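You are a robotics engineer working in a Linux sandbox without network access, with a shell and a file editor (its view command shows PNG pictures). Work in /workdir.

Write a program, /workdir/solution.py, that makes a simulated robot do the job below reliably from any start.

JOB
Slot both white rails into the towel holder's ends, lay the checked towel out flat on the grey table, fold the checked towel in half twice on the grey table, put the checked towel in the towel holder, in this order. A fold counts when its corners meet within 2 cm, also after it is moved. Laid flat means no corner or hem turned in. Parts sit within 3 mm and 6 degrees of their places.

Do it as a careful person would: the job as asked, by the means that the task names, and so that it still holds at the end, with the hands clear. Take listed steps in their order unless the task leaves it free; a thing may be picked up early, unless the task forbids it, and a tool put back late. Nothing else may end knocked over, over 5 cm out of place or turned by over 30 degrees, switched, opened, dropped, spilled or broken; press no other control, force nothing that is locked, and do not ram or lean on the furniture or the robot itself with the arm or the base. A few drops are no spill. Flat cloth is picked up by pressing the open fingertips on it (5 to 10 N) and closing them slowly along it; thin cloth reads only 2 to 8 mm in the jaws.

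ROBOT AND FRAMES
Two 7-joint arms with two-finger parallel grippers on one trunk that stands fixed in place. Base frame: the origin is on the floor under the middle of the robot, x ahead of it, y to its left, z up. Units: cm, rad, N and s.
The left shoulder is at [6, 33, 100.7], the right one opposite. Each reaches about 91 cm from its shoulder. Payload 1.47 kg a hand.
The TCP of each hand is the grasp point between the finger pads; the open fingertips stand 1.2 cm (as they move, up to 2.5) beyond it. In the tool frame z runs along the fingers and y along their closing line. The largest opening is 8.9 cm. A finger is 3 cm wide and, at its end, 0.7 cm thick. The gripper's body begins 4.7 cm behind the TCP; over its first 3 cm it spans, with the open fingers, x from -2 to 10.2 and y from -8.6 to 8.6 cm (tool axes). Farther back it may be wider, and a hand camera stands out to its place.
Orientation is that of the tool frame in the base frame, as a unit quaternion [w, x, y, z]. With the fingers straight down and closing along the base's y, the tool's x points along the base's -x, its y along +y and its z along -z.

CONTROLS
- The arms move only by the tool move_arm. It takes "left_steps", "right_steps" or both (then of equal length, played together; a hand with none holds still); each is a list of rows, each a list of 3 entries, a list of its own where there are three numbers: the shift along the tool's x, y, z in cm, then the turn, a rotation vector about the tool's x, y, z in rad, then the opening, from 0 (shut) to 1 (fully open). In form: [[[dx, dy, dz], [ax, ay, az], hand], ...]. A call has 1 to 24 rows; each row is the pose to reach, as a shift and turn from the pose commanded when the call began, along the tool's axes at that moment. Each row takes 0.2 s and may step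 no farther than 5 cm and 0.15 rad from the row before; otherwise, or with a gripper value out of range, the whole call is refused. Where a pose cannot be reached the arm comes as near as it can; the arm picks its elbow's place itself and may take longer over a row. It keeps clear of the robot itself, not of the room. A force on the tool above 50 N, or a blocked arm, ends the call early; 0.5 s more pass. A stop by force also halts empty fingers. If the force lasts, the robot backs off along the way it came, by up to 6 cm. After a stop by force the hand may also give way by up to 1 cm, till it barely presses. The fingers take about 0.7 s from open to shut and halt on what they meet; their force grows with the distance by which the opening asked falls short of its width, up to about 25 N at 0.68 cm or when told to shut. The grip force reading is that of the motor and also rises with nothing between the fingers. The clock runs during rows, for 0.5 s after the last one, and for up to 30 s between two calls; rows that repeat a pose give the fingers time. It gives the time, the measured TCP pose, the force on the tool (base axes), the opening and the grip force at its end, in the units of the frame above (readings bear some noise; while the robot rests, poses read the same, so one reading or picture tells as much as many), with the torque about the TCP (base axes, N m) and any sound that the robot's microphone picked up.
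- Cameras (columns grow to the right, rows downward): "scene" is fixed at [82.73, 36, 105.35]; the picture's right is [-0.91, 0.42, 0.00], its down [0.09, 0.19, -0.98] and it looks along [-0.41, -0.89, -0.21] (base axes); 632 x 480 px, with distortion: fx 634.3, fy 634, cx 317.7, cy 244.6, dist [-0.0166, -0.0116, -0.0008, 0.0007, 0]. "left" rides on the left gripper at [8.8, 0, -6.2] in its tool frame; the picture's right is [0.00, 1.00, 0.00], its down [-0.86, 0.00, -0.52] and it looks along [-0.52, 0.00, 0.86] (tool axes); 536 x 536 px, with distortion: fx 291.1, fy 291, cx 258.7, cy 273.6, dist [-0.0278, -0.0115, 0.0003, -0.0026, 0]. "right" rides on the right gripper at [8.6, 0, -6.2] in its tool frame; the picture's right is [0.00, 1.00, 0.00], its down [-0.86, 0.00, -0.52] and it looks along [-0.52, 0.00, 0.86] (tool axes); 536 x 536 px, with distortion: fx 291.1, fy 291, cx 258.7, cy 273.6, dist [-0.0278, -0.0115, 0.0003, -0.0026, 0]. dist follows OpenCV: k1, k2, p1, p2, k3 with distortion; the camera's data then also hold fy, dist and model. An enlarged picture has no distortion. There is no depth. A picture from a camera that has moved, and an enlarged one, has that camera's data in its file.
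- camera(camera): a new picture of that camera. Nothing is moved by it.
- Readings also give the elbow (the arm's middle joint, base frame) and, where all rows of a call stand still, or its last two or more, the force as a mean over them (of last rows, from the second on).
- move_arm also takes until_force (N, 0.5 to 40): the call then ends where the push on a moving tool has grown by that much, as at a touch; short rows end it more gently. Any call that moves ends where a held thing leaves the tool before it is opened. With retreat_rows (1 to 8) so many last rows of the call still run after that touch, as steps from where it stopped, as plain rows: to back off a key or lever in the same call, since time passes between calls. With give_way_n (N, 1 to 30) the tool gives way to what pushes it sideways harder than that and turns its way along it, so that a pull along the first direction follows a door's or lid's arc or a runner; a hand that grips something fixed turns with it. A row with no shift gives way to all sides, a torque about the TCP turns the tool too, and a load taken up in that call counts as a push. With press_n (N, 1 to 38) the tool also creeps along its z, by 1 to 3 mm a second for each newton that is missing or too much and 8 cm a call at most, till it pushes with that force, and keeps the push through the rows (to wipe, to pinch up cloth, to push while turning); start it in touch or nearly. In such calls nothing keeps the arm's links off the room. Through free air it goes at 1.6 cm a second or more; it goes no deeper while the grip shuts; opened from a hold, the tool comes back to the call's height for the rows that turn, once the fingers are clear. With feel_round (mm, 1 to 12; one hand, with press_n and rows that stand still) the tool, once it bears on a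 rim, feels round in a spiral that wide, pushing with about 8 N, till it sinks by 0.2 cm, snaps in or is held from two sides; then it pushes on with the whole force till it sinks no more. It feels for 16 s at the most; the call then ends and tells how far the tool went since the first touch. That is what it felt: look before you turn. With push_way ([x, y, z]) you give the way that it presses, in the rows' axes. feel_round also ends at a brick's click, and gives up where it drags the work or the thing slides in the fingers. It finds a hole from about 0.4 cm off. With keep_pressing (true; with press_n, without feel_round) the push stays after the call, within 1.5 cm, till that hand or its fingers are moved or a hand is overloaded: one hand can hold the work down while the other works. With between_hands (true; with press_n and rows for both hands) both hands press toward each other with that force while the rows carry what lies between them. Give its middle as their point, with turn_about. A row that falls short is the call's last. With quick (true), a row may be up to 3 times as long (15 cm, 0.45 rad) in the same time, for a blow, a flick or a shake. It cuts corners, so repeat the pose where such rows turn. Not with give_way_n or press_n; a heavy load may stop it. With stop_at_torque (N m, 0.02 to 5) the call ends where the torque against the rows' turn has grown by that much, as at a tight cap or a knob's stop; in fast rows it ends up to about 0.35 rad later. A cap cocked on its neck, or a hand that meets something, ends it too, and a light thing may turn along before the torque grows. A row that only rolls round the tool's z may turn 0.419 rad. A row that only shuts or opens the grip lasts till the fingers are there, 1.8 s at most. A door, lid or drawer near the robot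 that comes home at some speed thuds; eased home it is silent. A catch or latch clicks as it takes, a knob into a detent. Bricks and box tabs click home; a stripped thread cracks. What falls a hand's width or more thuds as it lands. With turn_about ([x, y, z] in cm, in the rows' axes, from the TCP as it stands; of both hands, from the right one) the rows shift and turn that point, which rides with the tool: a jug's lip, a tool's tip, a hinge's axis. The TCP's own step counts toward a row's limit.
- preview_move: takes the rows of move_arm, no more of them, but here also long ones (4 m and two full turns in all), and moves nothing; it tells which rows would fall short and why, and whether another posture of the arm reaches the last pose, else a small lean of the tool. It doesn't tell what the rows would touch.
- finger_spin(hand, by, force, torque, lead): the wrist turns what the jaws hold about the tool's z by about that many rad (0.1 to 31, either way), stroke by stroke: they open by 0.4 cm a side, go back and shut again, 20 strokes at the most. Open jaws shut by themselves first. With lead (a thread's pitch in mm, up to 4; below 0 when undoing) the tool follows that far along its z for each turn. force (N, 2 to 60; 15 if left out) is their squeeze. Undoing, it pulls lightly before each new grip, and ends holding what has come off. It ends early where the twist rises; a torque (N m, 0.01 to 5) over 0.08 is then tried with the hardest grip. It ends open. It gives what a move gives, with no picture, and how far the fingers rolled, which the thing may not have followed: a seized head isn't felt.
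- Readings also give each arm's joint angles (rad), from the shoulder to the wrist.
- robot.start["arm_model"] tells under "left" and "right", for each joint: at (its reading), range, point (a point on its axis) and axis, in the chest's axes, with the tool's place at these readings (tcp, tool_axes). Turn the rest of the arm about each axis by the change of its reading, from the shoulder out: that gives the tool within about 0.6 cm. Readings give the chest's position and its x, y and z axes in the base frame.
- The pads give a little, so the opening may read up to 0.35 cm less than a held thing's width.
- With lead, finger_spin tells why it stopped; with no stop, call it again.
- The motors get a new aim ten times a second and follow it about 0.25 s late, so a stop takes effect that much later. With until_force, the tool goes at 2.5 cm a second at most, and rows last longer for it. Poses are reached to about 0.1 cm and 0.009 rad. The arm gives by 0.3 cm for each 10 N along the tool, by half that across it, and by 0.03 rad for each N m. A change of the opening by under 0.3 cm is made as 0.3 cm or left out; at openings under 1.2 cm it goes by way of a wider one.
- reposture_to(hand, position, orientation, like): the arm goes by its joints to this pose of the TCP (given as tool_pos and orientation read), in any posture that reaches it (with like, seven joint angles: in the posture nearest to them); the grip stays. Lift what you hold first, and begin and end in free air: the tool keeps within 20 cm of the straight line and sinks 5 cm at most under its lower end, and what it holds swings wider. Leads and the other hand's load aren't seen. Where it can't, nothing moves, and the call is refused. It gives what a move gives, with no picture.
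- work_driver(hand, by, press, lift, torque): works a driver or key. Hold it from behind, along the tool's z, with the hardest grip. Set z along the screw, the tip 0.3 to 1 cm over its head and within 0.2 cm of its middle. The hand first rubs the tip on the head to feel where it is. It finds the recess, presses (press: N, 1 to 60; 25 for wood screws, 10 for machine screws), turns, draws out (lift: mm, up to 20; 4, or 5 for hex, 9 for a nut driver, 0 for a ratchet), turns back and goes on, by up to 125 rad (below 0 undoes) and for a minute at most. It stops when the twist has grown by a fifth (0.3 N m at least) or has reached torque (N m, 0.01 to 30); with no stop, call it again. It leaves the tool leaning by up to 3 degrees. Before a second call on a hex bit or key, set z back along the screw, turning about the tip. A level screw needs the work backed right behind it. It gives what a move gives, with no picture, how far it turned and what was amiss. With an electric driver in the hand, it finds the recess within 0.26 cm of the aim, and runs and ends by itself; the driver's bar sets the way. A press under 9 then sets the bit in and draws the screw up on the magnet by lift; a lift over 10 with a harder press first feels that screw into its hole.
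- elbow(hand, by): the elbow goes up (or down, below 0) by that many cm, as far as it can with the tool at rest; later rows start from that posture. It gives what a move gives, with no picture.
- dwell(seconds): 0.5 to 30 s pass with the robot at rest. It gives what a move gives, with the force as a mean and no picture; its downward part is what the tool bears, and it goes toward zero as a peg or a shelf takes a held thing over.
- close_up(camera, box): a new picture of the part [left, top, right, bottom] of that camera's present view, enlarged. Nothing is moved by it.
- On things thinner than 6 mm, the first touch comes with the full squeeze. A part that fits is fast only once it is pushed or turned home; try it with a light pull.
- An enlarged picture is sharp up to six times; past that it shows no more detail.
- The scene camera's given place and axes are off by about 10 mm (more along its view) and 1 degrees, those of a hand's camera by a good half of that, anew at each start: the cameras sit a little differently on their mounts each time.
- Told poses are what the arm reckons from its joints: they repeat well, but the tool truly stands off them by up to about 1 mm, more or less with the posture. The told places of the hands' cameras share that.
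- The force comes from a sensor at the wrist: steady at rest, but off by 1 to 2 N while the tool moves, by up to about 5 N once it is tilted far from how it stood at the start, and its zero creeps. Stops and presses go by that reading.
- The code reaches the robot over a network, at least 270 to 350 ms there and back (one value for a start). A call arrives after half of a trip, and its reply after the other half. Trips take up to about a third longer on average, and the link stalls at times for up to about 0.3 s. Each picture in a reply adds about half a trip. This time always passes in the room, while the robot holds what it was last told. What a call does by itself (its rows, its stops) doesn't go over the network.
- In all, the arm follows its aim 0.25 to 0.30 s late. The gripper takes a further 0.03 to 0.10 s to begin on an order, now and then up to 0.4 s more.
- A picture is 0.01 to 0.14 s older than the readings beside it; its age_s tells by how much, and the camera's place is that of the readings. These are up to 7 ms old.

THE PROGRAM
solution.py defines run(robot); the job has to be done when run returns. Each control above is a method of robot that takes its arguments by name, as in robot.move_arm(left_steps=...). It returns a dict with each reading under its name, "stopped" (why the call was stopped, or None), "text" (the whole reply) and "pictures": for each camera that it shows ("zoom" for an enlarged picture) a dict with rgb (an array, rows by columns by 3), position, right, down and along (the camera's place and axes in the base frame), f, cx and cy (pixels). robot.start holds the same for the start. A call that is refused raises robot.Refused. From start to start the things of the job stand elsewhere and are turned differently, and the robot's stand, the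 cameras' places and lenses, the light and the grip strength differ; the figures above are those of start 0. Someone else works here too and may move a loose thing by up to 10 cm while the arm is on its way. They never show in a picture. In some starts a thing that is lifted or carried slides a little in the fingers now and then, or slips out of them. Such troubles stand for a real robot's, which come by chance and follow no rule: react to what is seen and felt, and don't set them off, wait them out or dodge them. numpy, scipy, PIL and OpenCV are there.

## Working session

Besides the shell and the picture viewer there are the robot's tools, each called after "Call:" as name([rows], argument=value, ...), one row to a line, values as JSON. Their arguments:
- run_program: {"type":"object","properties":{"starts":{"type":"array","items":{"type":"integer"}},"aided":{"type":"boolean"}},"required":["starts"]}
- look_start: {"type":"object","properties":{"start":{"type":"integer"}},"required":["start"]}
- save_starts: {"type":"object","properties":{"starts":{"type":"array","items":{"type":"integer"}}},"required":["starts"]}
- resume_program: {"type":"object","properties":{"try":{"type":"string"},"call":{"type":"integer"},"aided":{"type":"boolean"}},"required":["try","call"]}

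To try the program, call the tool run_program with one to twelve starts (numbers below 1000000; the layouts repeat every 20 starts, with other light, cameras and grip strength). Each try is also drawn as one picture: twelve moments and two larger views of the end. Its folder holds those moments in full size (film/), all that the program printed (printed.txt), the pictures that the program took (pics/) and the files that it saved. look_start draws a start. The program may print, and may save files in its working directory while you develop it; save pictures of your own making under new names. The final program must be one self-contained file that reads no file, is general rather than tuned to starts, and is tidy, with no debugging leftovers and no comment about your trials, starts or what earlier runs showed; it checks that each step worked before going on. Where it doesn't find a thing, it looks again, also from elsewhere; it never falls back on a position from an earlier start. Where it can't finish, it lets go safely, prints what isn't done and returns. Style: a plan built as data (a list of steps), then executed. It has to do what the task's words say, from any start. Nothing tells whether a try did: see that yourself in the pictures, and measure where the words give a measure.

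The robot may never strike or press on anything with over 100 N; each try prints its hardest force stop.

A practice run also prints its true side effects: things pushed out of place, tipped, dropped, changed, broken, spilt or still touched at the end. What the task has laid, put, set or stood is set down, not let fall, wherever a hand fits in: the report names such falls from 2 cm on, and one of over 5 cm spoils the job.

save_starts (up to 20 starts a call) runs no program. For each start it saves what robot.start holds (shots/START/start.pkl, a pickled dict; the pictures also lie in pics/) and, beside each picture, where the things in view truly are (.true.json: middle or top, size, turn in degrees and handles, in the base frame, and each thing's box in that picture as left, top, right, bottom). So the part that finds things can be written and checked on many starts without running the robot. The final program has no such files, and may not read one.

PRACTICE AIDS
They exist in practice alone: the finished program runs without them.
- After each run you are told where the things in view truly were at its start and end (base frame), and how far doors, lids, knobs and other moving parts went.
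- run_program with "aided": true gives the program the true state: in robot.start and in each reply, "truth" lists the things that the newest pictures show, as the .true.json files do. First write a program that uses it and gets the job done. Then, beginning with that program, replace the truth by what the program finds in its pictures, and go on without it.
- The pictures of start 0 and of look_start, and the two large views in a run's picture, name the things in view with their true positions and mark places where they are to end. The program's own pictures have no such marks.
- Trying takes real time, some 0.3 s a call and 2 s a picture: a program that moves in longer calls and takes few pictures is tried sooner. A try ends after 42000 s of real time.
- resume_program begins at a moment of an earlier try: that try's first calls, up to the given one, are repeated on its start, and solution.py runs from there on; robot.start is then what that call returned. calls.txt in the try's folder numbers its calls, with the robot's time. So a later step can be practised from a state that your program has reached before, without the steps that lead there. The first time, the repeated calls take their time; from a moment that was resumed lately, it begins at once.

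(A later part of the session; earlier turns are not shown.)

```bash
cd /workdir; cat src/60_towel.py
```

```text
# ---------------------------------------------------------------- spreading the towel

SIDE = {"left": 1, "right": -1}
PRESS = 7.0
PINCH_GAP, PINCH_DEPTH, PINCH_INSET = 4.3, 4.1, 1.7
CORNER_DEPTH = {"left": 3.3, "right": PINCH_DEPTH}
HOVER_Z = TABLE_Z + 9
CORNER_DROP, HEM_DROP = 52.0, 47.0
CLOSEST_LOW, CLOSEST_HIGH, UPRIGHT_REACH = 22.0, 13.0, 70.5
EASY_TWIST, SWING_ROWS, DRAG_HALF = 1.7, 6, 14.0
ONE_LAYER, ONE_FOLD, MANY_LAYERS = 0.09, 0.17, 0.65
CAMERAS_INWARD = {"left": PI / 2, "right": 3 * PI / 2}
Needs = collections.namedtuple("Needs", "turns zones spans")
LANE = Needs((-0.05, 0.55), (("anything", 5, (24, 24, 17, 17)), ("low things", 6, (24, 24, 17, 17)), ("tall things", 2, (9, 28, 19, 19))),
             ((SHOULDER["left"], (22, 12), 46, 74), (SHOULDER["right"], (22, -12), 46, 74)))


class TowelHands:
    """The ways in which the hands take cloth up and let it go. turns holds each hand's yaw against the way ahead."""

    def __init__(self, arms):
        self.arms = arms
        self.turns = dict.fromkeys(HANDS, PI)

    def pair(self, spot, half, height, lean=0.0, gap=0.0):
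        """Both hands side by side across a spot, their fingertips so high over the table.

        They lean ahead alike: by the given angle, or as far as the reach of either needs.
        """
        points, way = {hand: at_height(spot.at(0, SIDE[hand] * half), TABLE_Z + height) for hand in HANDS}, heading(spot.angle)
        needed = max(lean_to_reach(hand, points[hand] + [0, 0, 2.5], way=way) @ way for hand in HANDS)
        return {hand: fingertips_at(hand, points[hand], spot.angle + self.turns[hand], gap, max(lean, min(needed, 0.8)) * way)
                for hand in HANDS}

    def work_jaws(self, hands, gaps, **options):
        """Takes the jaws through these openings; opening jaws keep their tips at one height."""
        start = {hand: (self.arms.pos(hand), self.arms.axes(hand)) for hand in hands}
        self.arms.play([{hand: (pos + axes[:, 2] * max(tip_length(gaps[0]) - tip_length(gap), 0), axes, gap)
                         for hand, (pos, axes) in start.items()} for gap in gaps], **options)

    def descend(self, leg, ground=TABLE_Z):
        """Lowers the hands to the cloth; they stop where they meet something."""
        if not self.arms.go(leg, step=1.2, until_force=8) and max(self.arms.fingertips(hand)[2] for hand in leg) > ground + 3:
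            self.raise_hands(leg)
            raise Missed("the fingers met something on their way to the towel")

    def pinch(self, places, gap, least=ONE_FOLD, most=math.inf, ground=TABLE_Z):
        """Presses the open fingertips on the cloth and closes them along it. places maps hands to a point and a yaw."""
        def over(z):
            return {hand: fingertips_at(hand, at_height(point, z), yaw, gap) for hand, (point, yaw) in places.items()}

        arms = self.arms
        arms.go(over(HOVER_Z), rest=1)
        self.descend(over(TABLE_Z + 0.4), ground)
        self.work_jaws(places, [gap, *np.linspace(gap, 1.4, 6), 0.0], press_n=PRESS)
        log("pinch", [(hand, arms.fingertips(hand), arms.width(hand), arms.force(hand)[2], arms.here(hand).lean) for hand in places])
        if any(excess(arms.width(hand), least, most) for hand in places):
            self.unpinch(places, gap, HOVER_Z)
            raise Missed("a pinch caught too little cloth or too much")
        arms.holding |= set(places)

    def unpinch(self, hands, gap, z=HOVER_Z + 6):
        """Opens the jaws while they press, which draws the pinched ridge flat again, and lifts the hands."""
        self.arms.holding -= set(hands)
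        self.work_jaws(hands, [0.0] * 3 + [*np.linspace(1.4, gap, 7), gap], press_n=PRESS)
        self.raise_hands(hands, z)

    def move(self, *legs, **options):
        """Moves with cloth in the jaws, and makes sure that it is still there."""
        whole_way = self.arms.go(*legs, **options)
        log("  moved", self.arms.readings["t"], [(hand, self.arms.fingertips(hand), self.arms.width(hand)) for hand in sorted(self.arms.holding)])
        if any(self.arms.width(hand) < 0.07 for hand in self.arms.holding):
            raise Slipped("the towel has left the jaws")
        return whole_way

    def release(self, hands):
        self.arms.holding -= set(hands)
        self.arms.go({hand: self.arms.shifted(hand, 0, PINCH_GAP) for hand in hands})
        self.raise_hands(hands)

    def raise_hands(self, hands, z=HOVER_Z + 6):
        arms = self.arms
        arms.go({hand: arms.shifted(hand, np.array([0, 0, max(0.0, z - arms.fingertips(hand)[2])])) for hand in hands})

    def swing(self, stroke):
        """Swings the hanging towel by this stroke and back at its own pace, so that corners caught in its folds fall out."""
        start = {hand: (self.arms.pos(hand), self.arms.axes(hand)) for hand in self.arms.holding}
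        self.arms.play([{hand: (pos + at_height(stroke * (1 - math.cos(phase)) / 2, 0), axes, 0.0) for hand, (pos, axes) in start.items()}
                        for phase in np.arange(1, 3 * SWING_ROWS + 1) * 2 * PI / SWING_ROWS], quick=True)
        self.arms.call("dwell", seconds=1.0)


class Spreader(TowelHands):
    """Finds the towel, opens it out and lays it flat."""

    def __init__(self, arms, eye):
        super().__init__(arms)
        self.eye = eye
        self.holder = self.table = self.lane = self.where = self.cloth = self.half = None
        self.strung_out = False

    def survey(self, holder):
        """Finds the towel and the free part of the table, and chooses the lane in which it is to lie."""
        middle = np.array([52.0, holder.centre[1] + 40])
        views = [self.eye.look(middle + [0, aside], 55) for aside in (-10, 14)]
        self.holder, self.table = holder, Table(views, middle, holder)
        self.lane = next(self.table.spots(*LANE))
        self.where = self.lane.centre

    def follow(self, holder):
        """Surveys the table afresh if the holder has been moved."""
        if np.linalg.norm(holder.to_world(BOX_CORNERS * HOLDER_SIZE)[:, None] - self.holder.to_world(BOX_CORNERS * HOLDER_SIZE), axis=2).min(1).max() > 1.5:
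            self.survey(holder)

    def observe(self, distance=46, z=CLOTH_Z):
        """The whole towel as seen from above; it is looked for all round where it was last."""
        self.arms.park(["left"])
        others = [self.lane.centre, self.holder.centre[:2], self.lane.at(-10, 25), self.lane.at(20), self.lane.at(-20)]
        for _ in range(8):
            try:
                view = self.eye.look(self.where, distance)
                cloth = Cloth(view, self.where, self.table.edge, z)
                dump("cloth", (view, self.where))
            except Trouble:
                if not others:
                    raise
                self.where, distance = others.pop(0), 55
                continue
            self.where = cloth.centre
            if cloth.whole:
                self.cloth = cloth
                log("cloth", cloth.centre, cloth.area, [round(c.flaw, 1) for c in cloth.corners()[:4]])
                return cloth
            distance = min(distance + 5, 58)
        raise Trouble("the towel could not be brought into view")

    def glance(self, point, height):
        """The towel near a point, seen from the right while the left hand holds it."""
        self.arms.go({"right": fingertips_at("right", at_height(point + [0, -2], TABLE_Z + height), PI / 2, FULL_GAP)}, rest=1)
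        view = self.eye.snap()
        dump("cloth", (view, point))
        truth()
        return Cloth(view, point, self.table.edge)

    def corner_grips(self, hand, corner, extra):
        """The ways to pinch a corner, each a cost, a point, a yaw and the turn that then points the cloth at the other hand.

        The jaws close along an edge, as the weave runs.
        """
        lane, lead, other = self.lane, corner.inward, self.arms.here(HANDS[hand == "left"])
        if hand == "right":
            lead = max([lead, *corner.edges], key=lambda way: way @ (self.arms.fingertips("left")[:2] - corner.tip))
        for (along, across), half_turns in itertools.product((corner.edges, corner.edges[::-1]), (0, 1)):
            point = corner.tip + (CORNER_DEPTH[hand] + extra / 2) * along + (PINCH_INSET + extra) * across
            yaw = nearest_turn(angle_of(along) - PI / 2 + half_turns * PI, easy_yaw(hand, point), 2 * PI)
            aim = fingertips_at(hand, at_height(point, TABLE_Z), yaw, PINCH_GAP)
            tight = 1 - self.table.room(Spot(point, yaw).border(10.5, 4, 7.5, 7.5), "tall things").min()
            far = stretch(hand, aim.pos, orientation(yaw, aim.lean)) - WRIST_RANGE
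            crowded = 12 - math.dist(point - LENS[0] * heading(yaw), other.pos[:2] - LENS[0] * heading(other.yaw))
            easy = easy_yaw(hand, lane.at(-8, SIDE[hand] * 14))
            wanted = nearest_turn(yaw + lane.angle - SIDE[hand] * PI / 2 - angle_of(lead), easy if hand == "left" else yaw, 2 * PI)
            held = np.clip(wanted, easy - EASY_TWIST, easy + EASY_TWIST)
            yield (0.15 * (yaw - easy_yaw(hand, point))**2 + 12 * abs(aim.lean @ along) +
                   1.5 * aim.lean @ aim.lean + max(tight, 0) + max(far, 0) + max(crowded, 0) / 3 + max(2 - self.table.room(point), 0) +
                   abs(wanted - held) + 0.3 * abs(along @ lead)), point, yaw, held - lane.angle

    def pinch_corner(self, hand, find_corners, complaint):
        """Pinches the handiest corner that is found. After a miss it looks again, tries another way and asks less of the grip."""
        tried = []
        for extra, least, most in ((0.0, ONE_FOLD, MANY_LAYERS), (0.0, ONE_LAYER, MANY_LAYERS), (1.2, ONE_LAYER, math.inf)):
            ways = [(2 * corner.flaw + cost + sum(4 * math.cos(yaw - old_yaw)**2 + 1 for old, old_yaw in tried if math.dist(old, point) < 7),
                     point, yaw, turn)
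                    for corner in find_corners() for cost, point, yaw, turn in self.corner_grips(hand, corner, extra)]
            if not ways:
                raise Trouble(complaint)
            cost, point, yaw, self.turns[hand] = min(ways, key=lambda way: way[0])
            log("grip", hand, cost, point, yaw, self.turns[hand])
            with contextlib.suppress(Missed, OutOfReach):
                return self.pinch({hand: (point, yaw)}, PINCH_GAP, least, most)
            self.raise_hands([hand])
            tried.append((point, yaw))
        raise Trouble("the towel's corner cannot be pinched")

    def tips(self, hand, point, height):
        return {hand: fingertips_at(hand, at_height(point, TABLE_Z + height), self.lane.angle + self.turns[hand], 0.0)}

    def abreast(self, ahead, half, height):
        return self.pair(self.lane.moved(ahead), half, height)

    def distances(self, spot, half):
        """How far the hands would be from their shoulders, on either side of a spot."""
        return [np.linalg.norm(spot.at(0, SIDE[hand] * half) - SHOULDER[hand][:2]) for hand in HANDS]

    def nearest(self, ahead, half, least):
        """The place along the lane, no nearer than ahead, that keeps both hands so far from their shoulders."""
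        while min(self.distances(self.lane.moved(ahead), half)) < least:
            ahead += 1
        return ahead

    def fetch(self, cloth):
        """Brings a towel that has fallen in or by the holder back to the lane."""
        arms = self.arms
        points, depth = cloth.chart.points[cloth.mask], ndimage.distance_transform_edt(cloth.mask)[cloth.mask]
        to_rim = abs((abs(self.holder.to_local(at_height(points, TABLE_Z))[:, :2]) - HOLDER_SIZE[:2] / 2).max(1))
        point = points[np.argmax(np.minimum(depth * cloth.chart.cell, 4) + np.minimum(to_rim, 8))]
        self.pinch({"right": (point, closing_yaw("right", point, heading(self.holder.angle)))}, 6.0, ground=RIM_Z)
        self.turns["right"] = PI
        self.move({"right": arms.shifted("right", np.array([0, 0, 45]))}, self.tips("right", self.lane.at(-5, -5), 48), step=3)
        self.put_down()

    def heap_corners(self):
        """The corners of the towel as it lies. If it has been strung out, the end that hung lowest is a true one."""
        cloth = self.observe()
        if (abs(self.holder.to_local(at_height(cloth.centre, TABLE_Z))[:2]) < HOLDER_SIZE[:2] / 2 + 6).all():
            self.fetch(cloth)
            cloth = self.observe()
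        self.arms.park(["right"])
        corners, tail = cloth.corners(), cloth.tip_toward(-heading(self.lane.angle))
        return corners + [replace(tail, flaw=min(tail.flaw, 0.4) if self.strung_out else 9.0)]

    def take_corner(self):
        self.pinch_corner("left", self.heap_corners, "no corner of the towel is in sight")
        self.strung_out = False

    def swing_by_corner(self, hand):
        middle = self.lane.at(-6)
        stroke = 24 * SIDE[hand] * left_of(outward(hand, middle))
        self.move({hand: self.arms.shifted(hand, np.array([0, 0, 12]))}, self.tips(hand, middle - stroke / 2, CORNER_DROP + 5), step=3, rest=1)
        self.swing(stroke)

    def take_diagonal(self):
        """Hangs the towel from the left hand, brushes its lowest corner along the table and takes that with the right."""
        line = Spot(self.lane.at(-9, -3), self.lane.angle + 1.1).moved(26)
        self.swing_by_corner("left")
        self.move(self.tips("left", line.at(-39), CORNER_DROP + 4), step=2.5, rest=3)
        self.move(self.tips("left", line.at(-37), CORNER_DROP), self.tips("left", line.at(-21), CORNER_DROP - 6),
                  self.tips("left", line.centre, 28), step=2.5)

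        def tail():
            corner = self.glance(line.at(-28), 22).tip_toward(-heading(line.angle))
            log("tail", corner.tip, corner.flaw, np.linalg.norm(corner.tip - line.centre))
            return [corner] if math.dist(corner.tip, line.centre) > 22 else []

        self.pinch_corner("right", tail, "the towel does not hang from a corner")

    def tauten(self, spot):
        """Draws the hands apart till the cloth between them pulls; gives half of a span that is just short of that."""
        self.move({"right": self.arms.shifted("right", np.array([0, 0, 8]))}, self.pair(spot, 11.3, 32), step=3)
        self.move(self.pair(spot, 26, 32), step=0.5, until_force=4)
        span = np.linalg.norm(self.arms.fingertips("left") - self.arms.fingertips("right"))
        log("taut", span, self.arms.force("left"), self.arms.force("right"))
        return span / 2 - 0.5

    def lay_flaps(self, spot):
        """Lays the two corners that hang between the hands on the table, and frees the right hand."""
        line = spot.moved(0, self.half - 24.5)
        self.move(self.pair(line.moved(9), self.half, 30), step=2, rest=3)
        self.move(*[self.pair(line.moved(ahead), self.half, height) for ahead, height in ((7, 27), (-3, 22), (-14, 11))], step=2.5)
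        with contextlib.suppress(OutOfReach):
            self.move({**self.tips("left", spot.at(-13, 24), 11), **self.tips("right", spot.at(-15, -11), 2)}, step=2.5)
        self.release(["right"])

    def take_hem(self):
        """Stretches the diagonal, and then trades the right hand's corner for the one next to the left hand's."""
        spot = self.lane.moved(self.nearest(-21, 11, CLOSEST_LOW) + 15)

        def next_corner():
            corners = self.glance(spot.at(4, 3), 30).corners()
            log("flaps", [(np.round(spot.locate(c.tip), 1), c.flaw) for c in corners[:5]])
            return [corner for corner in corners if corner.flaw < 2.3 and np.linalg.norm(corner.tip - spot.at(2, 9)) < 9]

        self.half = self.tauten(spot)
        if self.half > TOWEL_WIDTH / 2:
            self.lay_flaps(spot)
            self.pinch_corner("right", next_corner, "no corner lies next to the held one")
            self.half = self.tauten(spot)
        if excess(self.half, TOWEL_WIDTH / 2 - 5, TOWEL_WIDTH / 2):
            raise Trouble("the corners in hand do not end one hem")

    def hang(self):
        """Lifts the towel clear by both hands and swings it out."""
        self.move(self.abreast(self.nearest(-24, self.half, CLOSEST_LOW) + 14, self.half, HEM_DROP + 1), step=3, rest=1)
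        self.swing(-14 * heading(self.lane.angle))

    def lay_back(self):
        """Lays the towel down toward the robot, so that its free hem lies open; the rest piles up at the lane's near end."""
        half, lane = self.half, self.lane
        self.hang()
        start = self.farthest(half, 73)
        run = min(start - 17 - self.nearest(-26, half, CLOSEST_LOW), 36)
        path = [(start - 3, 43.5), (start - 17, 38), (start - 17 - run, 38 - run), (start - 17 - run + min(36 - run, 6), 2)]
        self.move(self.abreast(start, half, HEM_DROP - 1), step=2.5, rest=3)
        self.move(*[self.abreast(ahead, half, height) for ahead, height in path], step=2.5)
        self.release(HANDS)
        self.where = lane.at(start - 15 - run / 2)

    def drag(self, spot, half, distance):
        """Presses the closed fingertips on the cloth beside a spot, and draws it so far ahead."""
        def over(ahead, height, wider=0):
            return self.pair(spot.moved(ahead), half + wider, height)

        self.turns = dict(CAMERAS_INWARD)
        self.arms.go(over(-5, 20, 3), over(0, 7), rest=1)
        self.descend(over(0, 0.4))
        self.arms.step_through([over(ahead, 0.1) for ahead in [0, 0, *np.linspace(0, distance, min(8 + round(abs(distance)), 22))]], press_n=PRESS)
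        log("dragged", [(hand, self.arms.fingertips(hand), self.arms.force(hand), self.arms.here(hand).lean) for hand in HANDS])
        self.raise_hands(HANDS)
        self.where = self.where + distance * heading(spot.angle)

    def farthest(self, half, reach):
        """The last place along the lane that keeps both hands within this reach of their shoulders."""
        return max(ahead for ahead in range(-20, 27) if max(self.distances(self.lane.moved(ahead), half)) < reach)

    def lay_away(self, aside):
        """Lays the towel down away from the robot, and undoes the pinches by opening the jaws while they press.

        aside is how far the middle between the hands lies to the left of the towel's.
        """
        def at(ahead, height, lean=0.0):
            return self.pair(self.lane.moved(ahead, aside), self.half, height, lean)

        start = self.nearest(-33, self.half, CLOSEST_HIGH)
        end = min(self.farthest(self.half, UPRIGHT_REACH - 2), max(start + 47, 15))
        self.move(at(start, 45), step=2, rest=3)
        self.move(at(start + 2, 42), at(start + 14, 36.5), at(end - 1, 3.2, 0.6), step=2.5)
        self.move(at(end - 1.6, 0.6, 0.6), at(end, 0.5, 0.45), at(end, 0.4), step=0.8)
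        truth('scene')
        self.unpinch(HANDS, PINCH_GAP + 0.5)
        self.where = self.lane.at(end - 19)

    def inset(self, cloth, hem, hand):
        """How far from the towel's side a hand pinches the hem: farther in if that corner is turned in or lies by something."""
        corner = hem.moved(0, SIDE[hand] * TOWEL_WIDTH / 2)
        for inset in PINCH_INSET + np.array([0, 2.7, 4.7])[int(cloth.gap_to(corner.centre) > 1.2):]:
            if self.table.room(corner.moved(-PINCH_DEPTH, -SIDE[hand] * inset).border(4, 4, 1.5, 1.5), "low things").min() > 0.9:
                break
        return inset

    def relay(self, cloth):
        """Takes the towel by its far hem and lays it out. A hem beyond the upright hands' reach is only drawn nearer."""
        hem = cloth.hem_toward(heading(self.lane.angle))
        if hem is None:
            raise Trouble("the towel's far hem does not lie open")
        insets = {hand: self.inset(cloth, hem, hand) for hand in HANDS}
        aside = (insets["right"] - insets["left"]) / 2
        spot = hem.moved(-PINCH_DEPTH, aside)
        self.half, self.turns = (TOWEL_WIDTH - sum(insets.values())) / 2, dict(CAMERAS_INWARD)
        beyond = max(self.distances(spot, self.half)) - UPRIGHT_REACH
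        log("relay", hem.centre, hem.angle, insets, beyond)
        if beyond > 0:
            self.drag(hem.moved(-15), DRAG_HALF - 1.5, -1.1 * beyond - 3)
            raise Missed("the hem was out of reach")
        self.arms.go(self.pair(spot.moved(-5), self.half + 2, 20, gap=PINCH_GAP))
        self.pinch({hand: (spot.at(0, SIDE[hand] * self.half), spot.angle + self.turns[hand]) for hand in HANDS}, PINCH_GAP)
        self.half -= 0.2
        self.move(self.pair(spot.moved(-5), self.half, 12), step=3)
        self.hang()
        self.lay_away(aside)

    def far_hem(self, cloth):
        """The middle of the laid towel's far hem, facing outward, and how far a part of that hem lags behind."""
        right, left = sorted(sorted(cloth.quadrangle()[0], key=lambda corner: self.lane.locate(corner)[0])[2:],
                             key=lambda corner: self.lane.locate(corner)[1])
        hem = Spot((left + right) / 2, angle_of(left - right) - PI / 2)
        right, *between, left = (cloth.outline[np.argsort(np.linalg.norm(cloth.outline - hem.at(0, aside), axis=1))[:20]].mean(0)
                                 for aside in np.linspace(-DRAG_HALF, DRAG_HALF, 9))
        hem = Spot((left + right) / 2, angle_of(left - right) - PI / 2)
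        if math.cos(hem.angle - self.lane.angle) < 0.9:
            raise Missed("the towel lies askew")
        log("far hem", hem.centre, hem.angle, np.linalg.norm(left - right), [hem.locate(point)[0] for point in between])
        return hem, -min(hem.locate(point)[0] for point in between)

    def smooth(self, cloth):
        """Draws the towel straight, and to the middle of the lane, by the very edge of its far hem."""
        hem = self.far_hem(cloth)[0]
        slack = TOWEL_LENGTH - side_lengths(cloth.quadrangle()[0])[::2].min()
        short = TOWEL_LENGTH / 2 - self.lane.locate(hem.centre)[0]
        log("smooth", slack, short)
        self.drag(hem.moved(-0.8), DRAG_HALF, np.clip(max(short, slack + 2), 3, 16))

    def uncurl(self, cloth):
        """If a part of the far hem stands up, draws the towel back, so that it falls over outward."""
        hem, lag = self.far_hem(cloth)
        if lag > 0.55:
            self.drag(hem.moved(-15), DRAG_HALF - 1.5, -4.5)
        else:
            self.smooth(cloth)

    def unroll(self, cloth):
        """Draws the towel back by a long way, so that a far hem that is tucked under comes out."""
        self.drag(self.far_hem(cloth)[0].moved(-15), DRAG_HALF - 1.5, -13)

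    @staticmethod
    def is_flat(cloth):
        corners, stray = cloth.quadrangle()
        log("flat?", side_lengths(corners), stray, [cloth.gap_to(corner) for corner in corners], corners.ravel())
        return (stray < 0.75 and max(cloth.gap_to(corner) for corner in corners) < 1.1 and
                (abs(side_lengths(corners) - [TOWEL_LENGTH + 0.15, TOWEL_WIDTH] * 2) < [0.65, 0.9] * 2).all())

    def lay_flat(self):
        """Lays the towel down and smooths it, again and again, till it is seen to be flat."""
        remedies = []
        for _ in range(16):
            cloth = self.observe()
            truth()
            if self.is_flat(cloth):
                return
            remedies = remedies or [self.relay, self.uncurl, self.smooth, self.unroll, self.smooth]
            try:
                remedies.pop(0)(cloth)
            except (Missed, Slipped) as trouble:
                log("remedy failed", repr(trouble))
                remedies.clear()
                self.put_down()
        raise Trouble("the towel does not come to lie flat")

    def string_out(self, hand):
        """Lays the towel that hangs from this hand along the lane, so that its lowest end lies open."""
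        start = self.nearest(-27, 0, CLOSEST_LOW)
        end = max(ahead for ahead in range(-20, 21) if np.linalg.norm(self.lane.at(ahead) - SHOULDER[hand][:2]) < 82)
        self.swing_by_corner(hand)
        self.move(self.tips(hand, self.lane.at(start), CORNER_DROP + 4), step=2.5, rest=3)
        self.move(*[self.tips(hand, self.lane.at(ahead), height)
                    for ahead, height in ((start + 2, CORNER_DROP), (start + 18, CORNER_DROP - 7), (end, 2.5))], step=2.5)
        self.strung_out = True

    def put_down(self):
        """Frees the hands. If one still holds the towel, it first strings it out in the lane."""
        arms = self.arms
        keepers = [hand for hand in HANDS if hand in arms.holding and arms.width(hand) > 0.07][:1]
        arms.holding = set(keepers)
        others = [hand for hand in HANDS if hand not in keepers]
        self.release(others)
        arms.park(others)
        self.where, self.turns = self.lane.centre, dict.fromkeys(HANDS, PI)
        for hand in keepers:
            with contextlib.suppress(Slipped, OutOfReach):
                self.string_out(hand)
            self.release([hand])
        arms.park(keepers)
```

```bash
cd /workdir; cat src/80_stow.py src/90_plan.py; cat dev/h24.py; cat dev/log.py
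```

```text
# ---------------------------------------------------------------- putting the folded towel in the holder

PACKET_LENGTH, PACKET_WIDTH, PACKET_THICKNESS = TOWEL_LENGTH / 2, TOWEL_WIDTH / 2, 0.3
SLIDE_PRESS, SLIDE_LEAD, GATE_GAP = 4.0, 3.5, 4.2
SCOOP_DEPTH, SCOOP_OUTSIDE, FOUR_LAYERS = 4.7, 1.5, (0.36, 1.05)
TOW_HEIGHT, TOW_LEAN, TOW_LENGTH = 9.0, -0.15, 12.0
TAIL_HOME, TAIL_RADIUS = 7.6, 8.0


def packet_border(spot):
    return spot.border(PACKET_LENGTH / 2, PACKET_LENGTH / 2, PACKET_WIDTH / 2, PACKET_WIDTH / 2)


def handier_turn(spots):
    """How far the right wrist must twist to close the jaws along each of these spots, and its yaw against them."""
    return min((max(abs(nearest_turn(spot.angle + turn - easy_yaw("right", spot.centre), 0, 2 * PI)) for spot in spots), turn)
               for turn in (PI / 2, -PI / 2))


@dataclass
class Route:
    """How the folded towel is towed to its home: it comes in askew by bend, and its tail follows an arc."""
    home: Spot
    bend: float

    def tail(self, share):
        """Where the part that trails on the ground is, with this share of the bend still to go."""
        bend = share * self.bend
        return Spot(self.home.at(TAIL_HOME + TAIL_RADIUS * abs(math.sin(bend)), math.copysign(TAIL_RADIUS * (1 - math.cos(bend)), bend)),
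                    self.home.angle + bend)

    def gate(self):
        """Where the towel lies before the holder when the tow begins."""
        entry = self.tail(1)
        rim = max(entry.locate(corner)[0] for corner in rectangle(self.home.centre, self.home.angle, *HOLDER_SIZE[:2]))
        return entry.moved(rim + GATE_GAP + PACKET_LENGTH / 2)

    def tow(self):
        """The hand's places on the way, each with a height and a lean."""
        end = self.home.moved(SCOOP_DEPTH - PACKET_LENGTH / 2)
        return ([(self.tail(1).moved(-3), TOW_HEIGHT, TOW_LEAN)] +
                [(self.tail(share).moved(share - 1 - TOW_LENGTH), TOW_HEIGHT - 2 + 2 * share, TOW_LEAN) for share in np.linspace(1, 0, 6)] +
                [(end.moved(0.3), 3.0, 0.0), (end.moved(-0.2), 1.5, 0.0)])


class Stower(TowelHands):
    """Tows the folded towel into the holder. Its loose end never hangs, so that its layers stay as they are.

    Its spots face from the towel's closed edge, where all layers are joined, to that loose end.
    """

    def __init__(self, arms, folder, work):
        super().__init__(arms)
        self.folder, self.spreader, self.work = folder, folder.spreader, work
        self.route = None

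    def confirm_holder(self):
        self.work.confirm()
        self.spreader.follow(self.work.holder)

    def slide_path(self, gate):
        start = self.folder.packet
        swing = nearest_turn(gate.angle - start.angle, 0, 2 * PI)
        return [Spot(start.centre + share * (gate.centre - start.centre), start.angle + share * swing) for share in np.linspace(0, 1, 7)]

    def route_cost(self, route):
        table, gate = self.spreader.table, route.gate()
        path, edge = self.slide_path(gate), gate.moved(SCOOP_DEPTH / 2 - PACKET_LENGTH / 2)
        spans = [math.dist(point, SHOULDER["right"][:2]) for point in (gate.at(-SLIDE_LEAD), edge.centre)]
        twist = max(handier_turn(path)[0], handier_turn([edge] + [spot for spot, _, _ in route.tow()])[0])
        crowded = max(max(1 - table.room(packet_border(spot), "low things").min(),
                          -table.room(spot.moved(-SLIDE_LEAD).border(9, 9, 11, 11), "tall things").min(), 0) for spot in path[1:])
        return (3 * route.bend**2 + excess(np.array(spans), 25, UPRIGHT_REACH - 1).max()**2 / 2 + 20 * max(twist - 2.2, 0) + 5 * crowded +
                max(1 - table.room(packet_border(gate)).min(), 0)**2 / 4)

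    def slide(self, gate):
        """Presses the open fingertips on the towel, and slides it over the table to the gate."""
        arms, path = self.arms, self.slide_path(gate)
        turn = handier_turn(path)[1]

        def over(spot, z):
            return {"right": fingertips_at("right", at_height(spot.at(-SLIDE_LEAD), z), spot.angle + turn, FULL_GAP)}

        arms.go(over(path[0], HOVER_Z), rest=1)
        self.descend(over(path[0], TABLE_Z + 1.0))
        arms.step_through([over(path[0], TABLE_Z + 0.6)] * 4, press_n=SLIDE_PRESS)
        arms.go(*[over(spot, arms.fingertips("right")[2]) for spot in path[1:]], step=1.5, press_n=SLIDE_PRESS)
        log("slid", arms.fingertips("right"), arms.force("right"), arms.here("right").lean)
        self.raise_hands(["right"])
        self.spreader.where, self.folder.packet = gate.centre, gate

    def line_up(self):
        """Chooses the route into the holder, and slides the towel till it is seen to lie at its gate."""
        holder = self.work.holder
        self.route = min((Route(Spot(holder.centre[:2], holder.angle + half_turns * PI), bend)
                          for half_turns in (0, 1) for bend in np.linspace(-1.5, 1.5, 61)), key=self.route_cost)
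        gate = self.route.gate()
        log("route", self.route.home.centre, math.degrees(self.route.home.angle), self.route.bend, gate.centre, self.route_cost(self.route))
        for _ in range(4):
            packet = self.folder.packet
            log("at gate?", gate.locate(packet.centre), nearest_turn(packet.angle - gate.angle, 0, 2 * PI))
            if math.dist(packet.centre, gate.centre) < 1.2 and math.cos(packet.angle - gate.angle) > 0.995:
                return
            self.slide(gate)
            self.folder.check(QUARTER)
        raise Trouble("the folded towel does not follow the hand")

    def scoop(self):
        """Gathers all layers at the closed edge into the right hand: one finger pins them, the other comes from outside."""
        arms, wide, edge = self.arms, SCOOP_DEPTH + SCOOP_OUTSIDE, self.folder.packet.moved(-PACKET_LENGTH / 2)
        self.turns["right"] = turn = handier_turn([edge] + [spot for spot, _, _ in self.route.tow()])[1]

        def pose(gap, z):
            """The hand tilts so that the outer finger is on the table while the inner one is on the cloth."""
            thickness = np.interp(gap, [2, wide - 1.5], [PACKET_THICKNESS + 0.15, PACKET_THICKNESS])
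            return {"right": fingertips_at("right", at_height(edge.at(SCOOP_DEPTH - gap / 2), z), edge.angle + turn, gap,
                                           math.asin(thickness / (gap + FINGER_THICKNESS)) * heading(edge.angle))}

        arms.go(pose(wide, HOVER_Z), rest=1)
        self.descend(pose(wide, TABLE_Z + 0.4))
        arms.step_through([pose(gap, TABLE_Z) for gap in [wide] * 4 + [*np.linspace(wide, 1.3, 13)[1:]]], press_n=PRESS)
        log("scooping", arms.fingertips("right"), arms.width("right"), arms.force("right"), arms.here("right").lean)
        self.work_jaws(["right"], [0.0], press_n=PRESS)
        log("scoop", arms.fingertips("right"), arms.width("right"))
        truth('scene')
        if excess(arms.width("right"), *FOUR_LAYERS):
            self.let_go(edge.moved(SCOOP_DEPTH), 0.5)
            raise Missed("the jaws did not catch the layers of the folded towel neatly")
        arms.holding.add("right")

    def towing(self, spot, height, lean=0.0, gap=0.0):
        return {"right": fingertips_at("right", at_height(spot.centre, TABLE_Z + height), spot.angle + self.turns["right"], gap,
                                       lean * heading(spot.angle))}

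    def let_go(self, spot, height):
        """Opens the jaws with the inner finger standing still, so that the gathered edge unrolls."""
        self.arms.holding.clear()
        self.arms.step_through([self.towing(spot.moved(-gap / 2), height, gap=gap) for gap in [*np.linspace(1.3, 4.8, 6), 4.8, 4.8]])
        self.raise_hands(["right"])

    def tow(self):
        grip, path = self.folder.packet.moved(SCOOP_DEPTH - PACKET_LENGTH / 2), self.route.tow()
        self.move(self.towing(grip.moved(-0.3), 3), self.towing(grip.moved(-3), TOW_HEIGHT, TOW_LEAN), step=1.5, rest=1)
        truth('scene')
        self.move(*[self.towing(*place) for place in path[:2]], step=1.5)
        truth('scene')
        self.move(*[self.towing(*place) for place in path[2:]], step=1.4, rest=1)
        log("stow force", self.arms.force("right"))
        truth('scene')
        self.let_go(*path[-1][:2])
        self.spreader.where, self.folder.packet = self.route.home.centre, self.route.home

    def check(self):
        """Sees that the towel lies inside the holder, still folded."""
        self.folder.check(STOWED)
        log("in holder", self.route.home.locate(self.folder.packet.centre), self.folder.packet.angle - self.route.home.angle)
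        corners = at_height(self.spreader.cloth.quadrangle()[0], FLOOR_Z)
        if (abs(self.work.holder.to_local(corners)[:, :2]) > [SLOT_OFFSET, HOLDER_SIZE[1] / 2]).any():
            raise Trouble("the towel is not wholly inside the holder")


# ---------------------------------------------------------------- the plan

PATIENCE = 2400.0


@dataclass
class Step:
    """act raises Trouble unless it has worked. The hands are then freed, and the work goes back to a named step.

    Where back_to names several, they take turns from one failure to the next.
    """
    name: str
    act: Callable
    free_hands: Callable
    back_to: list
    tries: int = 8


def clear_away(arms):
    """Opens both hands and takes them away from the work."""
    arms.holding.clear()
    arms.go({hand: arms.shifted(hand, 0, FULL_GAP) for hand in HANDS})
    arms.park()


def make_plan(arms):
    eye = Eye(arms)
    work, spreader = HolderWork(arms, eye), Spreader(arms, eye)
    folder = Folder(arms, spreader)
    stower = Stower(arms, folder, work)
    clear, put_down = partial(clear_away, arms), spreader.put_down
    log(keep(arms, eye, work, spreader, folder, stower))
    aside, rails, survey = "take the hands aside", "find the rails", "find room on the table"
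    hang, flat, stowed = "take the towel by a corner", "lay the towel flat", "see that it lies folded in the holder"
    half, quarter = "see that the first fold meets", "see that the second fold meets"
    return [
        Step(aside, arms.park, clear, [aside]),
        Step("calibrate the camera", work.calibrate, clear, [aside]),
        Step(rails, work.inspect, clear, [rails]),
        Step("slot the first rail", partial(work.fill, 1), clear, [rails]),
        Step("slot the second rail", partial(work.fill, 2), clear, [rails]),
        Step(survey, lambda: spreader.survey(work.holder), clear, [survey]),
        Step(hang, spreader.take_corner, put_down, [hang]),
        Step("take the opposite corner", spreader.take_diagonal, put_down, [hang], 12),
        Step("take it by a hem", spreader.take_hem, put_down, [hang], 12),
        Step("lay it down by that hem", spreader.lay_back, put_down, [hang]),
        Step(flat, spreader.lay_flat, put_down, [hang]),
        Step("pinch its middle", folder.pinch_single, put_down, [flat]),
        Step("fold it in half", partial(folder.fold, FIRST_FOLD), put_down, [hang]),
        Step(half, partial(folder.check, HALF), clear, [flat]),
        Step("pinch its new middle", folder.pinch_double, put_down, [half, flat], 12),
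        Step("fold it in half again", partial(folder.fold, SECOND_FOLD), put_down, [hang]),
        Step("look at the holder again", stower.confirm_holder, clear, [rails]),
        Step(quarter, partial(folder.check, QUARTER), clear, [hang]),
        Step("slide the folded towel up to the holder", stower.line_up, clear, [quarter]),
        Step("gather its closed edge", stower.scoop, clear, [quarter]),
        Step("draw it into the holder", stower.tow, put_down, [quarter]),
        Step(stowed, stower.check, clear, [hang]),
        Step("take the hands clear", clear, clear, [stowed]),
    ]


def execute(plan, arms):
    """Works through the plan; gives the steps that are left undone."""
    names, failures, index = [step.name for step in plan], collections.Counter(), 0
    while index < len(plan):
        step = plan[index]
        try:
            log(begin(step))
            step.act()
            index += 1
        except Trouble as trouble:
            print(f"Could not {step.name}: {trouble}.")
            log("TROUBLE", repr(trouble))
            with contextlib.suppress(Trouble):
                step.free_hands()
            index = names.index(step.back_to[failures[step.name] % len(step.back_to)])
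            failures[step.name] += 1
            if failures[step.name] == step.tries or arms.readings["t"] > PATIENCE:
                break
    return plan[index:]


def run(robot):
    arms = Arms(robot)
    undone = execute(make_plan(arms), arms)
    if undone:
        with contextlib.suppress(Trouble):
            clear_away(arms)
        print("Not done: " + "; ".join(step.name for step in undone) + ".")
    else:
        print("The rails are slotted, and the folded towel is in the holder.")
_HOLDERS = np.array([[51.0,-52.3],[42.1,-55.4],[44.4,-49.7],[49.5,-47.7],[43.1,-46.6],[48.4,-42.4],[47.6,-45.7],[59.2,-48.1],[55.4,-29.6],[41.6,-49.0],[56.8,-55.3],[55.1,-57.5],[48.4,-33.4],[47.0,-60.3],[48.7,-38.6],[56.2,-51.6],[44.7,-53.3],[52.0,-41.1],[50.9,-49.9],[47.1,-39.7]])
# right: inset, pressed gaps, rise; left: inset, pressed gaps, press, rise
VARIANTS = [((1.0, [4.8, 0], 0), (1.8, [6.2, 5.0, 3.8, 2.7], 10, 0.45)),
            ((0.6, [4.8, 0], 0), (3.0, [4.8, 3.6, 2.4, 1.3, 0], 7, 0)),
            ((1.0, [4.8, 1.4], 0.3), (1.2, [4.8, 3.6, 2.4, 1.4], 7, 0.3))]
_V = [0]
def draw_in(self, C0, tag):
    C = truth('scene')
    if C is None or C0 is None: return C
    n = heading(self.crease.angle); side = (C0[:, :2] - self.crease.centre) @ n
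    order = sorted(range(4), key=lambda k: (side[k] > 0, -C0[k, 2]))
    d = -np.sign(side) * ((C - C0)[:, :2] @ n)
    log('DRAW', tag, 'ids', order, 'near T,L far T,L', d[order], 'reach', abs((C[:, :2] - self.crease.centre) @ n)[order], [self.arms.width(h) for h in HANDS])
    return C
def staged(self, hand, point, yaw, gaps, press, rise, C0):
    arms = self.arms
    over = lambda z: {hand: fingertips_at(hand, at_height(point, z), yaw, gaps[0])}
    arms.go(over(HOVER_Z), rest=1)
    self.descend(over(TABLE_Z + 0.4))
    if hand == 'left':
        self.work_jaws([hand], [gaps[0]] * 3, press_n=press); arms.call('camera', camera='left')
    for a, b in zip(gaps, gaps[1:]):
        rows = [a, *np.linspace(a, 1.4, 6), 0.0] if a - b > 4 else [a, 0.0] if b == 0 else [a, *np.linspace(a, b, round((a - b) / 0.6) + 1), b]
        self.work_jaws([hand], rows, press_n=press)
        draw_in(self, C0, f'{hand} {b}')
        if hand == 'left': arms.call('camera', camera='left')
    if rise:
        pos, axes = arms.pos(hand) + [0, 0, rise], arms.axes(hand)
        arms.play([{hand: (pos, axes, g)} for g in [gaps[-1], *np.arange(gaps[-1] - 0.6, 1.3, -0.6), 0.0]])
        draw_in(self, C0, f'{hand} shut')
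        if hand == 'left': arms.call('camera', camera='left')
    log('pinch', [(hand, arms.fingertips(hand), arms.width(hand), arms.force(hand)[2], arms.here(hand).lean)])
def pinch_double(self):
    arms = self.arms
    places = self.find_crease(SECOND_FOLD)
    (ri, rg, rr), (li, lg, lp, lr) = VARIANTS[_V[0] % 3]
    log('VARIANT', _V[0] % 3); _V[0] += 1
    full = self.half + CREASE_INSET
    self.half = full - (ri + li) / 2
    self.crease = self.crease.moved(0, (ri - li) / 2)
    point, yaw = self.crease.at(0, -self.half), places['right'][1]
    C0 = truth('scene')
    staged(self, 'right', point, yaw, rg, PRESS, rr, C0)
    arms.holding.add('right')
    span = 2 * full - 3.6 - 3
    lifted = self.crease.at(0, span - math.sqrt(span**2 - RIDGE_LIFT**2) - self.half)
    self.move({"right": fingertips_at("right", at_height(lifted, TABLE_Z + 0.3 + RIDGE_LIFT), yaw, 0.0)}, step=1.4)
    C0 = draw_in(self, C0, 'lifted')
    if arms.width("right") > TWO_LAYERS_HUNG:
        for k in range(3):
            staged(self, 'left', self.crease.at(0, self.half), yaw, lg, lp, lr, C0)
            if 0.43 < arms.width('left') < 1.0:
                arms.holding.add('left'); return
            self.unpinch(['left'], min(lg[0], 4.8), HOVER_Z)
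            draw_in(self, C0, 'undone')
            _, lg, lp, lr = VARIANTS[(_V[0] + k) % 3][1]
    self.move({"right": fingertips_at("right", at_height(point, TABLE_Z + 0.4), yaw, 0.0)}, step=1.4)
    self.unpinch(["right"], CREASE_GAP)
    raise Missed("the jaws do not catch the lower layer")
Folder.pinch_double = pinch_double
_begin = begin
def begin(step):
    if _ARMS[0].readings['t'] > CAP and ('a corner' in step.name or 'rail' in step.name or 'flat' in step.name): raise SystemError('time')
    _begin(step)
CAP = 560
def run(robot):
    h = [t for t in robot.start['truth'] if t['name'] == 'towel holder' and 'centre' in t]
    if h: _V[0] = int(np.linalg.norm(_HOLDERS - h[0]['centre'][:2], axis=1).argmin())
    arms = Arms(robot)
    try: print([s.name for s in execute(make_plan(arms), arms)])
    except SystemError: print('time cap')


import pickle
LOG = open('log.txt', 'w')
np.set_printoptions(precision=2, suppress=True, linewidth=250, legacy='1.25')
def _r(a): return round(a, 2) if isinstance(a, float) else [_r(b) for b in a] if isinstance(a, (list, tuple)) else a
def log(*a):
    if a and a[0] is not None: print(*map(_r, a), file=LOG, flush=True)
_N = [0]
_KINDS = (View, Body, Spot, Table, Chart, Corner)
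def _plain(o):
    if isinstance(o, (list, tuple)): return [_plain(b) for b in o]
    if isinstance(o, _KINDS): return dict({k: _plain(v) for k, v in o.__dict__.items()}, _class=type(o).__name__)
    return o
def _unplain(o):
    if isinstance(o, list): return [_unplain(b) for b in o]
    if isinstance(o, dict) and '_class' in o:
        x = object.__new__(globals()[o['_class']]); x.__dict__.update({k: _unplain(v) for k, v in o.items() if k != '_class'}); return x
    return o
def dump(name, o):
    _N[0] += 1; pickle.dump(_plain(o), open(f'dump_{_N[0]:02d}_{name}.pkl', 'wb'))
_ARMS = []
_STATE = ['mount', 'holder', 'held', 'filled', 'table', 'lane', 'where', 'tail', 'strung_out', 'trail', 'landing', 'packet', 'crease', 'half', 'flap', 'turns', 'way']
def keep(*things): _ARMS[:] = things
def begin(step):
    t = _ARMS[0].readings['t']
    log('STEP', step.name, t)
    pickle.dump([{k: _plain(v) for k, v in x.__dict__.items() if k in _STATE} for x in _ARMS[1:]], open(f'state_{t:06.1f}.pkl', 'wb'))
def restore(state):
    for x, d in zip(_ARMS[1:], state): x.__dict__.update({k: _unplain(v) for k, v in d.items()})
def truth(cam='right'):
    r = _ARMS[0].call('camera', camera=cam) if cam == 'scene' else _ARMS[0].readings
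    t = [t for t in r.get('truth', []) if t['name'] == 'checked towel']
    if t:
        C = np.array(t[0]['own_corners'])
        log('   TRUTH', (C - [*C.mean(0)[:2], 74]).round(1).tolist(), C.mean(0)[:2], t[0]['lies_open'], t[0]['top_z'], 'pairs', np.array([np.linalg.norm(C[i] - C[j]) for i, j in ((0, 3), (1, 2), (0, 1), (3, 2), (0, 2), (1, 3))]).round(1))
        return C
_SCENE = []
def peek(point, w=60, tag=''):
    arms = _ARMS[0]
    if not _SCENE: _SCENE.append(View(arms.call('camera', camera='scene')['pictures']['scene'], np.zeros(6)))
    u, v = _SCENE[0].project(np.asarray(point, float)[None])[0]
    u, v = np.clip(u, w, 631 - w), np.clip(v, w * .75, 479 - w * .75)
    r = arms.call('close_up', camera='scene', box=[int(u - w), int(v - w * .75), int(u + w), int(v + w * .75)])
    log('peek', tag, r.get('t', arms.readings['t']))
```

```bash
cd /workdir; cat src/20_view.py; cat dev/kit.py dev/p1.py dev/t12.py
```

```text
# ---------------------------------------------------------------- pictures

LENS = np.array([8.6, 0.0, -6.4])
CLEAR_TILT = 0.27
CLEAR_WAY = np.array([-math.sin(CLEAR_TILT), 0.0, math.cos(CLEAR_TILT)])


def tone(colours):
    red, green, blue = np.moveaxis(np.log(colours + 4.0), -1, 0)
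    return np.stack([red - green, green - blue, green], axis=-1)


class View:
    """A picture of a hand camera. mount (a turn and a shift in the camera's axes) corrects its stated place."""

    def __init__(self, picture, mount, hand_open=True):
        self.hand_open = hand_open
        self.rgb = np.asarray(picture["rgb"])
        self.mount = mount
        self.stated_place = np.array(picture["position"], float)
        self.stated_axes = np.array([picture["right"], picture["down"], picture["along"]], float).T
        self.focal = np.array([picture["f"], picture.get("fy", picture["f"])], float)
        self.middle = np.array([picture["cx"], picture["cy"]], float)
        self.dist = np.array(picture.get("dist", np.zeros(5)), float)
        tones = tone(self.rgb[:int(self.middle[1]):4, ::4].astype(np.float32)).reshape(-1, 3)
        pale = tones[(tones[:, 0] < 0.13) & (abs(tones[:, 1] - 0.1) < 0.17) & (tones[:, 2] > 4.4)]
        self.table_tone = np.median(pale if len(pale) else tones, axis=0)

    def pose(self, mount=None):
        mount = self.mount if mount is None else mount
        return (self.stated_place + self.stated_axes @ mount[3:],
                self.stated_axes @ Rotation.from_rotvec(mount[:3]).as_matrix())

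    def project(self, points, mount=None):
        place, axes = self.pose(mount)
        local = (points - place) @ axes
        x, y = np.moveaxis(np.clip(local[..., :2] / np.maximum(local[..., 2:], 1e-3), -1.3, 1.3), -1, 0)
        k1, k2, p1, p2, k3 = self.dist
        r2 = x * x + y * y
        scale = 1 + r2 * (k1 + r2 * (k2 + r2 * k3))
        bent = np.stack([x * scale + 2 * p1 * x * y + p2 * (r2 + 2 * x * x),
                         y * scale + p1 * (r2 + 2 * y * y) + 2 * p2 * x * y], axis=-1)
        return bent * self.focal + self.middle

    def clear(self, pixels):
        """Which pixels lie inside the picture and beside the hand."""
        height, width = self.rgb.shape[:2]
        x, y = np.moveaxis((pixels - self.middle) / self.focal, -1, 0)
        inside = (pixels > 2).all(-1) & (pixels[..., 0] < width - 3) & (pixels[..., 1] < height - 3)
        beside = abs(x) < 0.27 if self.hand_open else (abs(x) < 0.14) | (abs(x) > 0.42)
        return inside & ((y < 0.13) | (beside & (y < 0.62)))

    def colours(self, pixels):
        pixels = pixels.astype(np.float32)
        return cv2.remap(self.rgb.astype(np.float32), pixels[..., 0], pixels[..., 1], cv2.INTER_LINEAR,
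                         borderMode=cv2.BORDER_REPLICATE)

    def tones(self, points):
        """Redness, yellowness and lightness against the table at a grid of points, and which are in view."""
        pixels = self.project(points)
        return tone(self.colours(pixels)) - self.table_tone, self.clear(pixels)


class Eye:
    """The right hand's camera."""

    def __init__(self, arms):
        self.arms = arms
        self.mount = np.zeros(6)

    def snap(self):
        picture = self.arms.call("camera", camera="right")["pictures"]["right"]
        return View(picture, self.mount, self.arms.width("right") > 8)

    @staticmethod
    def aim_at(target, distance, yaw):
        """A pose that has the target amid the clear part of the picture, as steeply as the arm can."""
        for slant in np.arange(0.0, 1.0, 0.05):
            lean = -CLEAR_TILT * heading(yaw) + slant * outward("right", target)
            axes = orientation(yaw, lean)
            pos = np.asarray(target) - axes @ (distance * CLEAR_WAY + LENS)
            if stretch("right", pos, axes) <= WRIST_RANGE:
                break
        return Aim(pos, yaw, FULL_GAP, lean)

    def look(self, target, distance, yaw=PI / 2):
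        """A picture of the target, from as near to the chosen pose as the arm comes."""
        leg = {"right": self.aim_at(at_height(target, TABLE_Z), distance, yaw)}
        try:
            self.arms.go(leg, rest=1)
        except OutOfReach:
            self.arms.park(["right"])
            with contextlib.suppress(OutOfReach):
                self.arms.go(leg, rest=1)
        return self.snap()


class Chart:
    """A square grid over the table, for pictures redrawn as if from straight above. Rows run along x."""

    def __init__(self, centre, half, cell):
        self.cell = cell
        self.origin = np.asarray(centre, float)[:2] - half
        self.size = int(2 * half / cell) + 1
        self.points = self.origin + cell * np.moveaxis(np.indices((self.size, self.size)), 0, -1)

    def draw(self, view, z=TABLE_Z):
        return view.tones(at_height(self.points, z))

    def place(self, pixels):
        """Table coordinates of OpenCV points."""
        return self.origin + self.cell * np.asarray(pixels, float)[..., ::-1]

    def pixel(self, points):
        return ((np.asarray(points, float)[..., :2] - self.origin) / self.cell)[..., ::-1]

    def disc(self, radius):
        size = 2 * max(1, round(radius / self.cell)) + 1
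        return cv2.getStructuringElement(cv2.MORPH_ELLIPSE, (size, size))

    def tidy(self, mask, close, clean):
        """The mask with gaps up to one radius closed and specks up to the other removed."""
        mask = cv2.morphologyEx(mask.astype(np.uint8), cv2.MORPH_CLOSE, self.disc(close))
        return cv2.morphologyEx(mask, cv2.MORPH_OPEN, self.disc(clean)) > 0

    def grown(self, mask, radius):
        return cv2.dilate(mask.astype(np.uint8), self.disc(radius)) > 0

    def patches(self, mask, least_area):
        """The connected parts of a mask, largest first."""
        labels, count = ndimage.label(mask)
        areas = np.bincount(labels.ravel(), minlength=count + 1)[1:] * self.cell**2
        return [labels == k + 1 for k in np.argsort(-areas) if areas[k] >= least_area]

    def box_round(self, mask):
        """Centre, direction of the long side, length and width of the least rectangle round a mask."""
        corners = cv2.boxPoints(cv2.minAreaRect(self.points[mask].astype(np.float32))).astype(float)
        short, long = sorted([corners[1] - corners[0], corners[2] - corners[1]], key=np.linalg.norm)
        return corners.mean(0), angle_of(long), np.linalg.norm(long), np.linalg.norm(short)

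    def fill(self, polygon):
        mask = np.zeros((self.size, self.size), np.uint8)
        cv2.fillPoly(mask, [np.int32(np.round(self.pixel(polygon) * 16))], 1, shift=4)
        return mask > 0


import os, sys, glob, json, pickle, importlib.util, types, time
sys.path.insert(0, '/workdir/dev')
import numpy as np, cv2
from tools import load
from mont import mont
from lay import things
S = types.ModuleType('S'); sys.modules['S'] = S
exec(compile(''.join(open(f).read() for f in sorted(glob.glob('/workdir/src/*.py'))), 'src', 'exec'), S.__dict__)
def sdir(s): return f'/workdir/runs/023_start{s}' if s < 9 else f'/workdir/runs/024_start{s}'
def views(d, mount=None, cam='right'):
    mount = np.zeros(6) if mount is None else mount
    return [S.View(load(f), mount) for f in sorted(glob.glob(d + f'/pics/*_{cam}.png')) if '/000_' not in f]
np.set_printoptions(precision=2, suppress=True, linewidth=170)
def _r(a): return round(float(a), 2) if isinstance(a, float) else [_r(b) for b in a] if isinstance(a, (list, tuple)) else a
S.log = lambda *a: print(*map(_r, a)); S.dump = lambda *a: None
def undump(f):
    def un(o):
        if isinstance(o, list): return [un(b) for b in o]
        if isinstance(o, dict) and '_class' in o:
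            x = object.__new__(getattr(S, o.pop('_class'))); x.__dict__.update(o); return x
        return o
    return un(pickle.load(open(f, 'rb')))
from kit import *
def rect(view, spot, z, l, w, cell=.05):
    a, b = np.meshgrid(np.arange(-l, l, cell), np.arange(w, -w, -cell))
    pts = spot.centre + a[..., None] * S.heading(spot.angle) + b[..., None] * S.left_of(S.heading(spot.angle))
    return view.colours(view.project(S.at_height(pts, z))).astype(np.uint8)
if __name__ == '__main__':
    d = '/workdir/runs/081_start250/'
    ims = []
    v, w = undump(d + 'dump_11_cloth.pkl'); c = S.Cloth(v, w, 0); q = c.quadrangle()[0]
    ims.append(rect(v, S.Spot(q.mean(0), S.angle_of(q[0] - q[1])), 74.15, 26, 19, .075))
    for k, z in ((15, 74.6), (17, 74.6), (19, 75.5)):
        v, w = undump(d + f'dump_{k}_cloth.pkl'); p = undump(d + f'dump_{k+1}_packet.pkl')
        ims.append(rect(v, p, z, 14, 10.2, .0404))
    ims = [cv2.resize(i, (694, 506)) for i in ims]
    cv2.imwrite('/workdir/tmp/m.png', np.vstack([np.hstack(ims[:2]), np.hstack(ims[2:])])[..., ::-1])
from t11 import *
import sys
ims=[]
for r in sys.argv[1:]:
    r,_,sel=r.partition(':')
    fs=sorted(glob.glob(f'/workdir/runs/{r}/dump_*_cloth.pkl'))
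    if sel: fs=[fs[int(k)] for k in sel.split(',')]
    for f in fs:
        v,near=undump(f)
        try: im=draw(S.Cloth(v,near,0),27)[::-1,::-1].copy()
        except Exception as e: print(f,e); continue
        cv2.putText(im,r[4:]+' '+os.path.basename(f)[5:7],(4,16),0,.55,(0,0,255),1); ims.append(im)
mont(ims,'/workdir/tmp/m.png',6,320)
```

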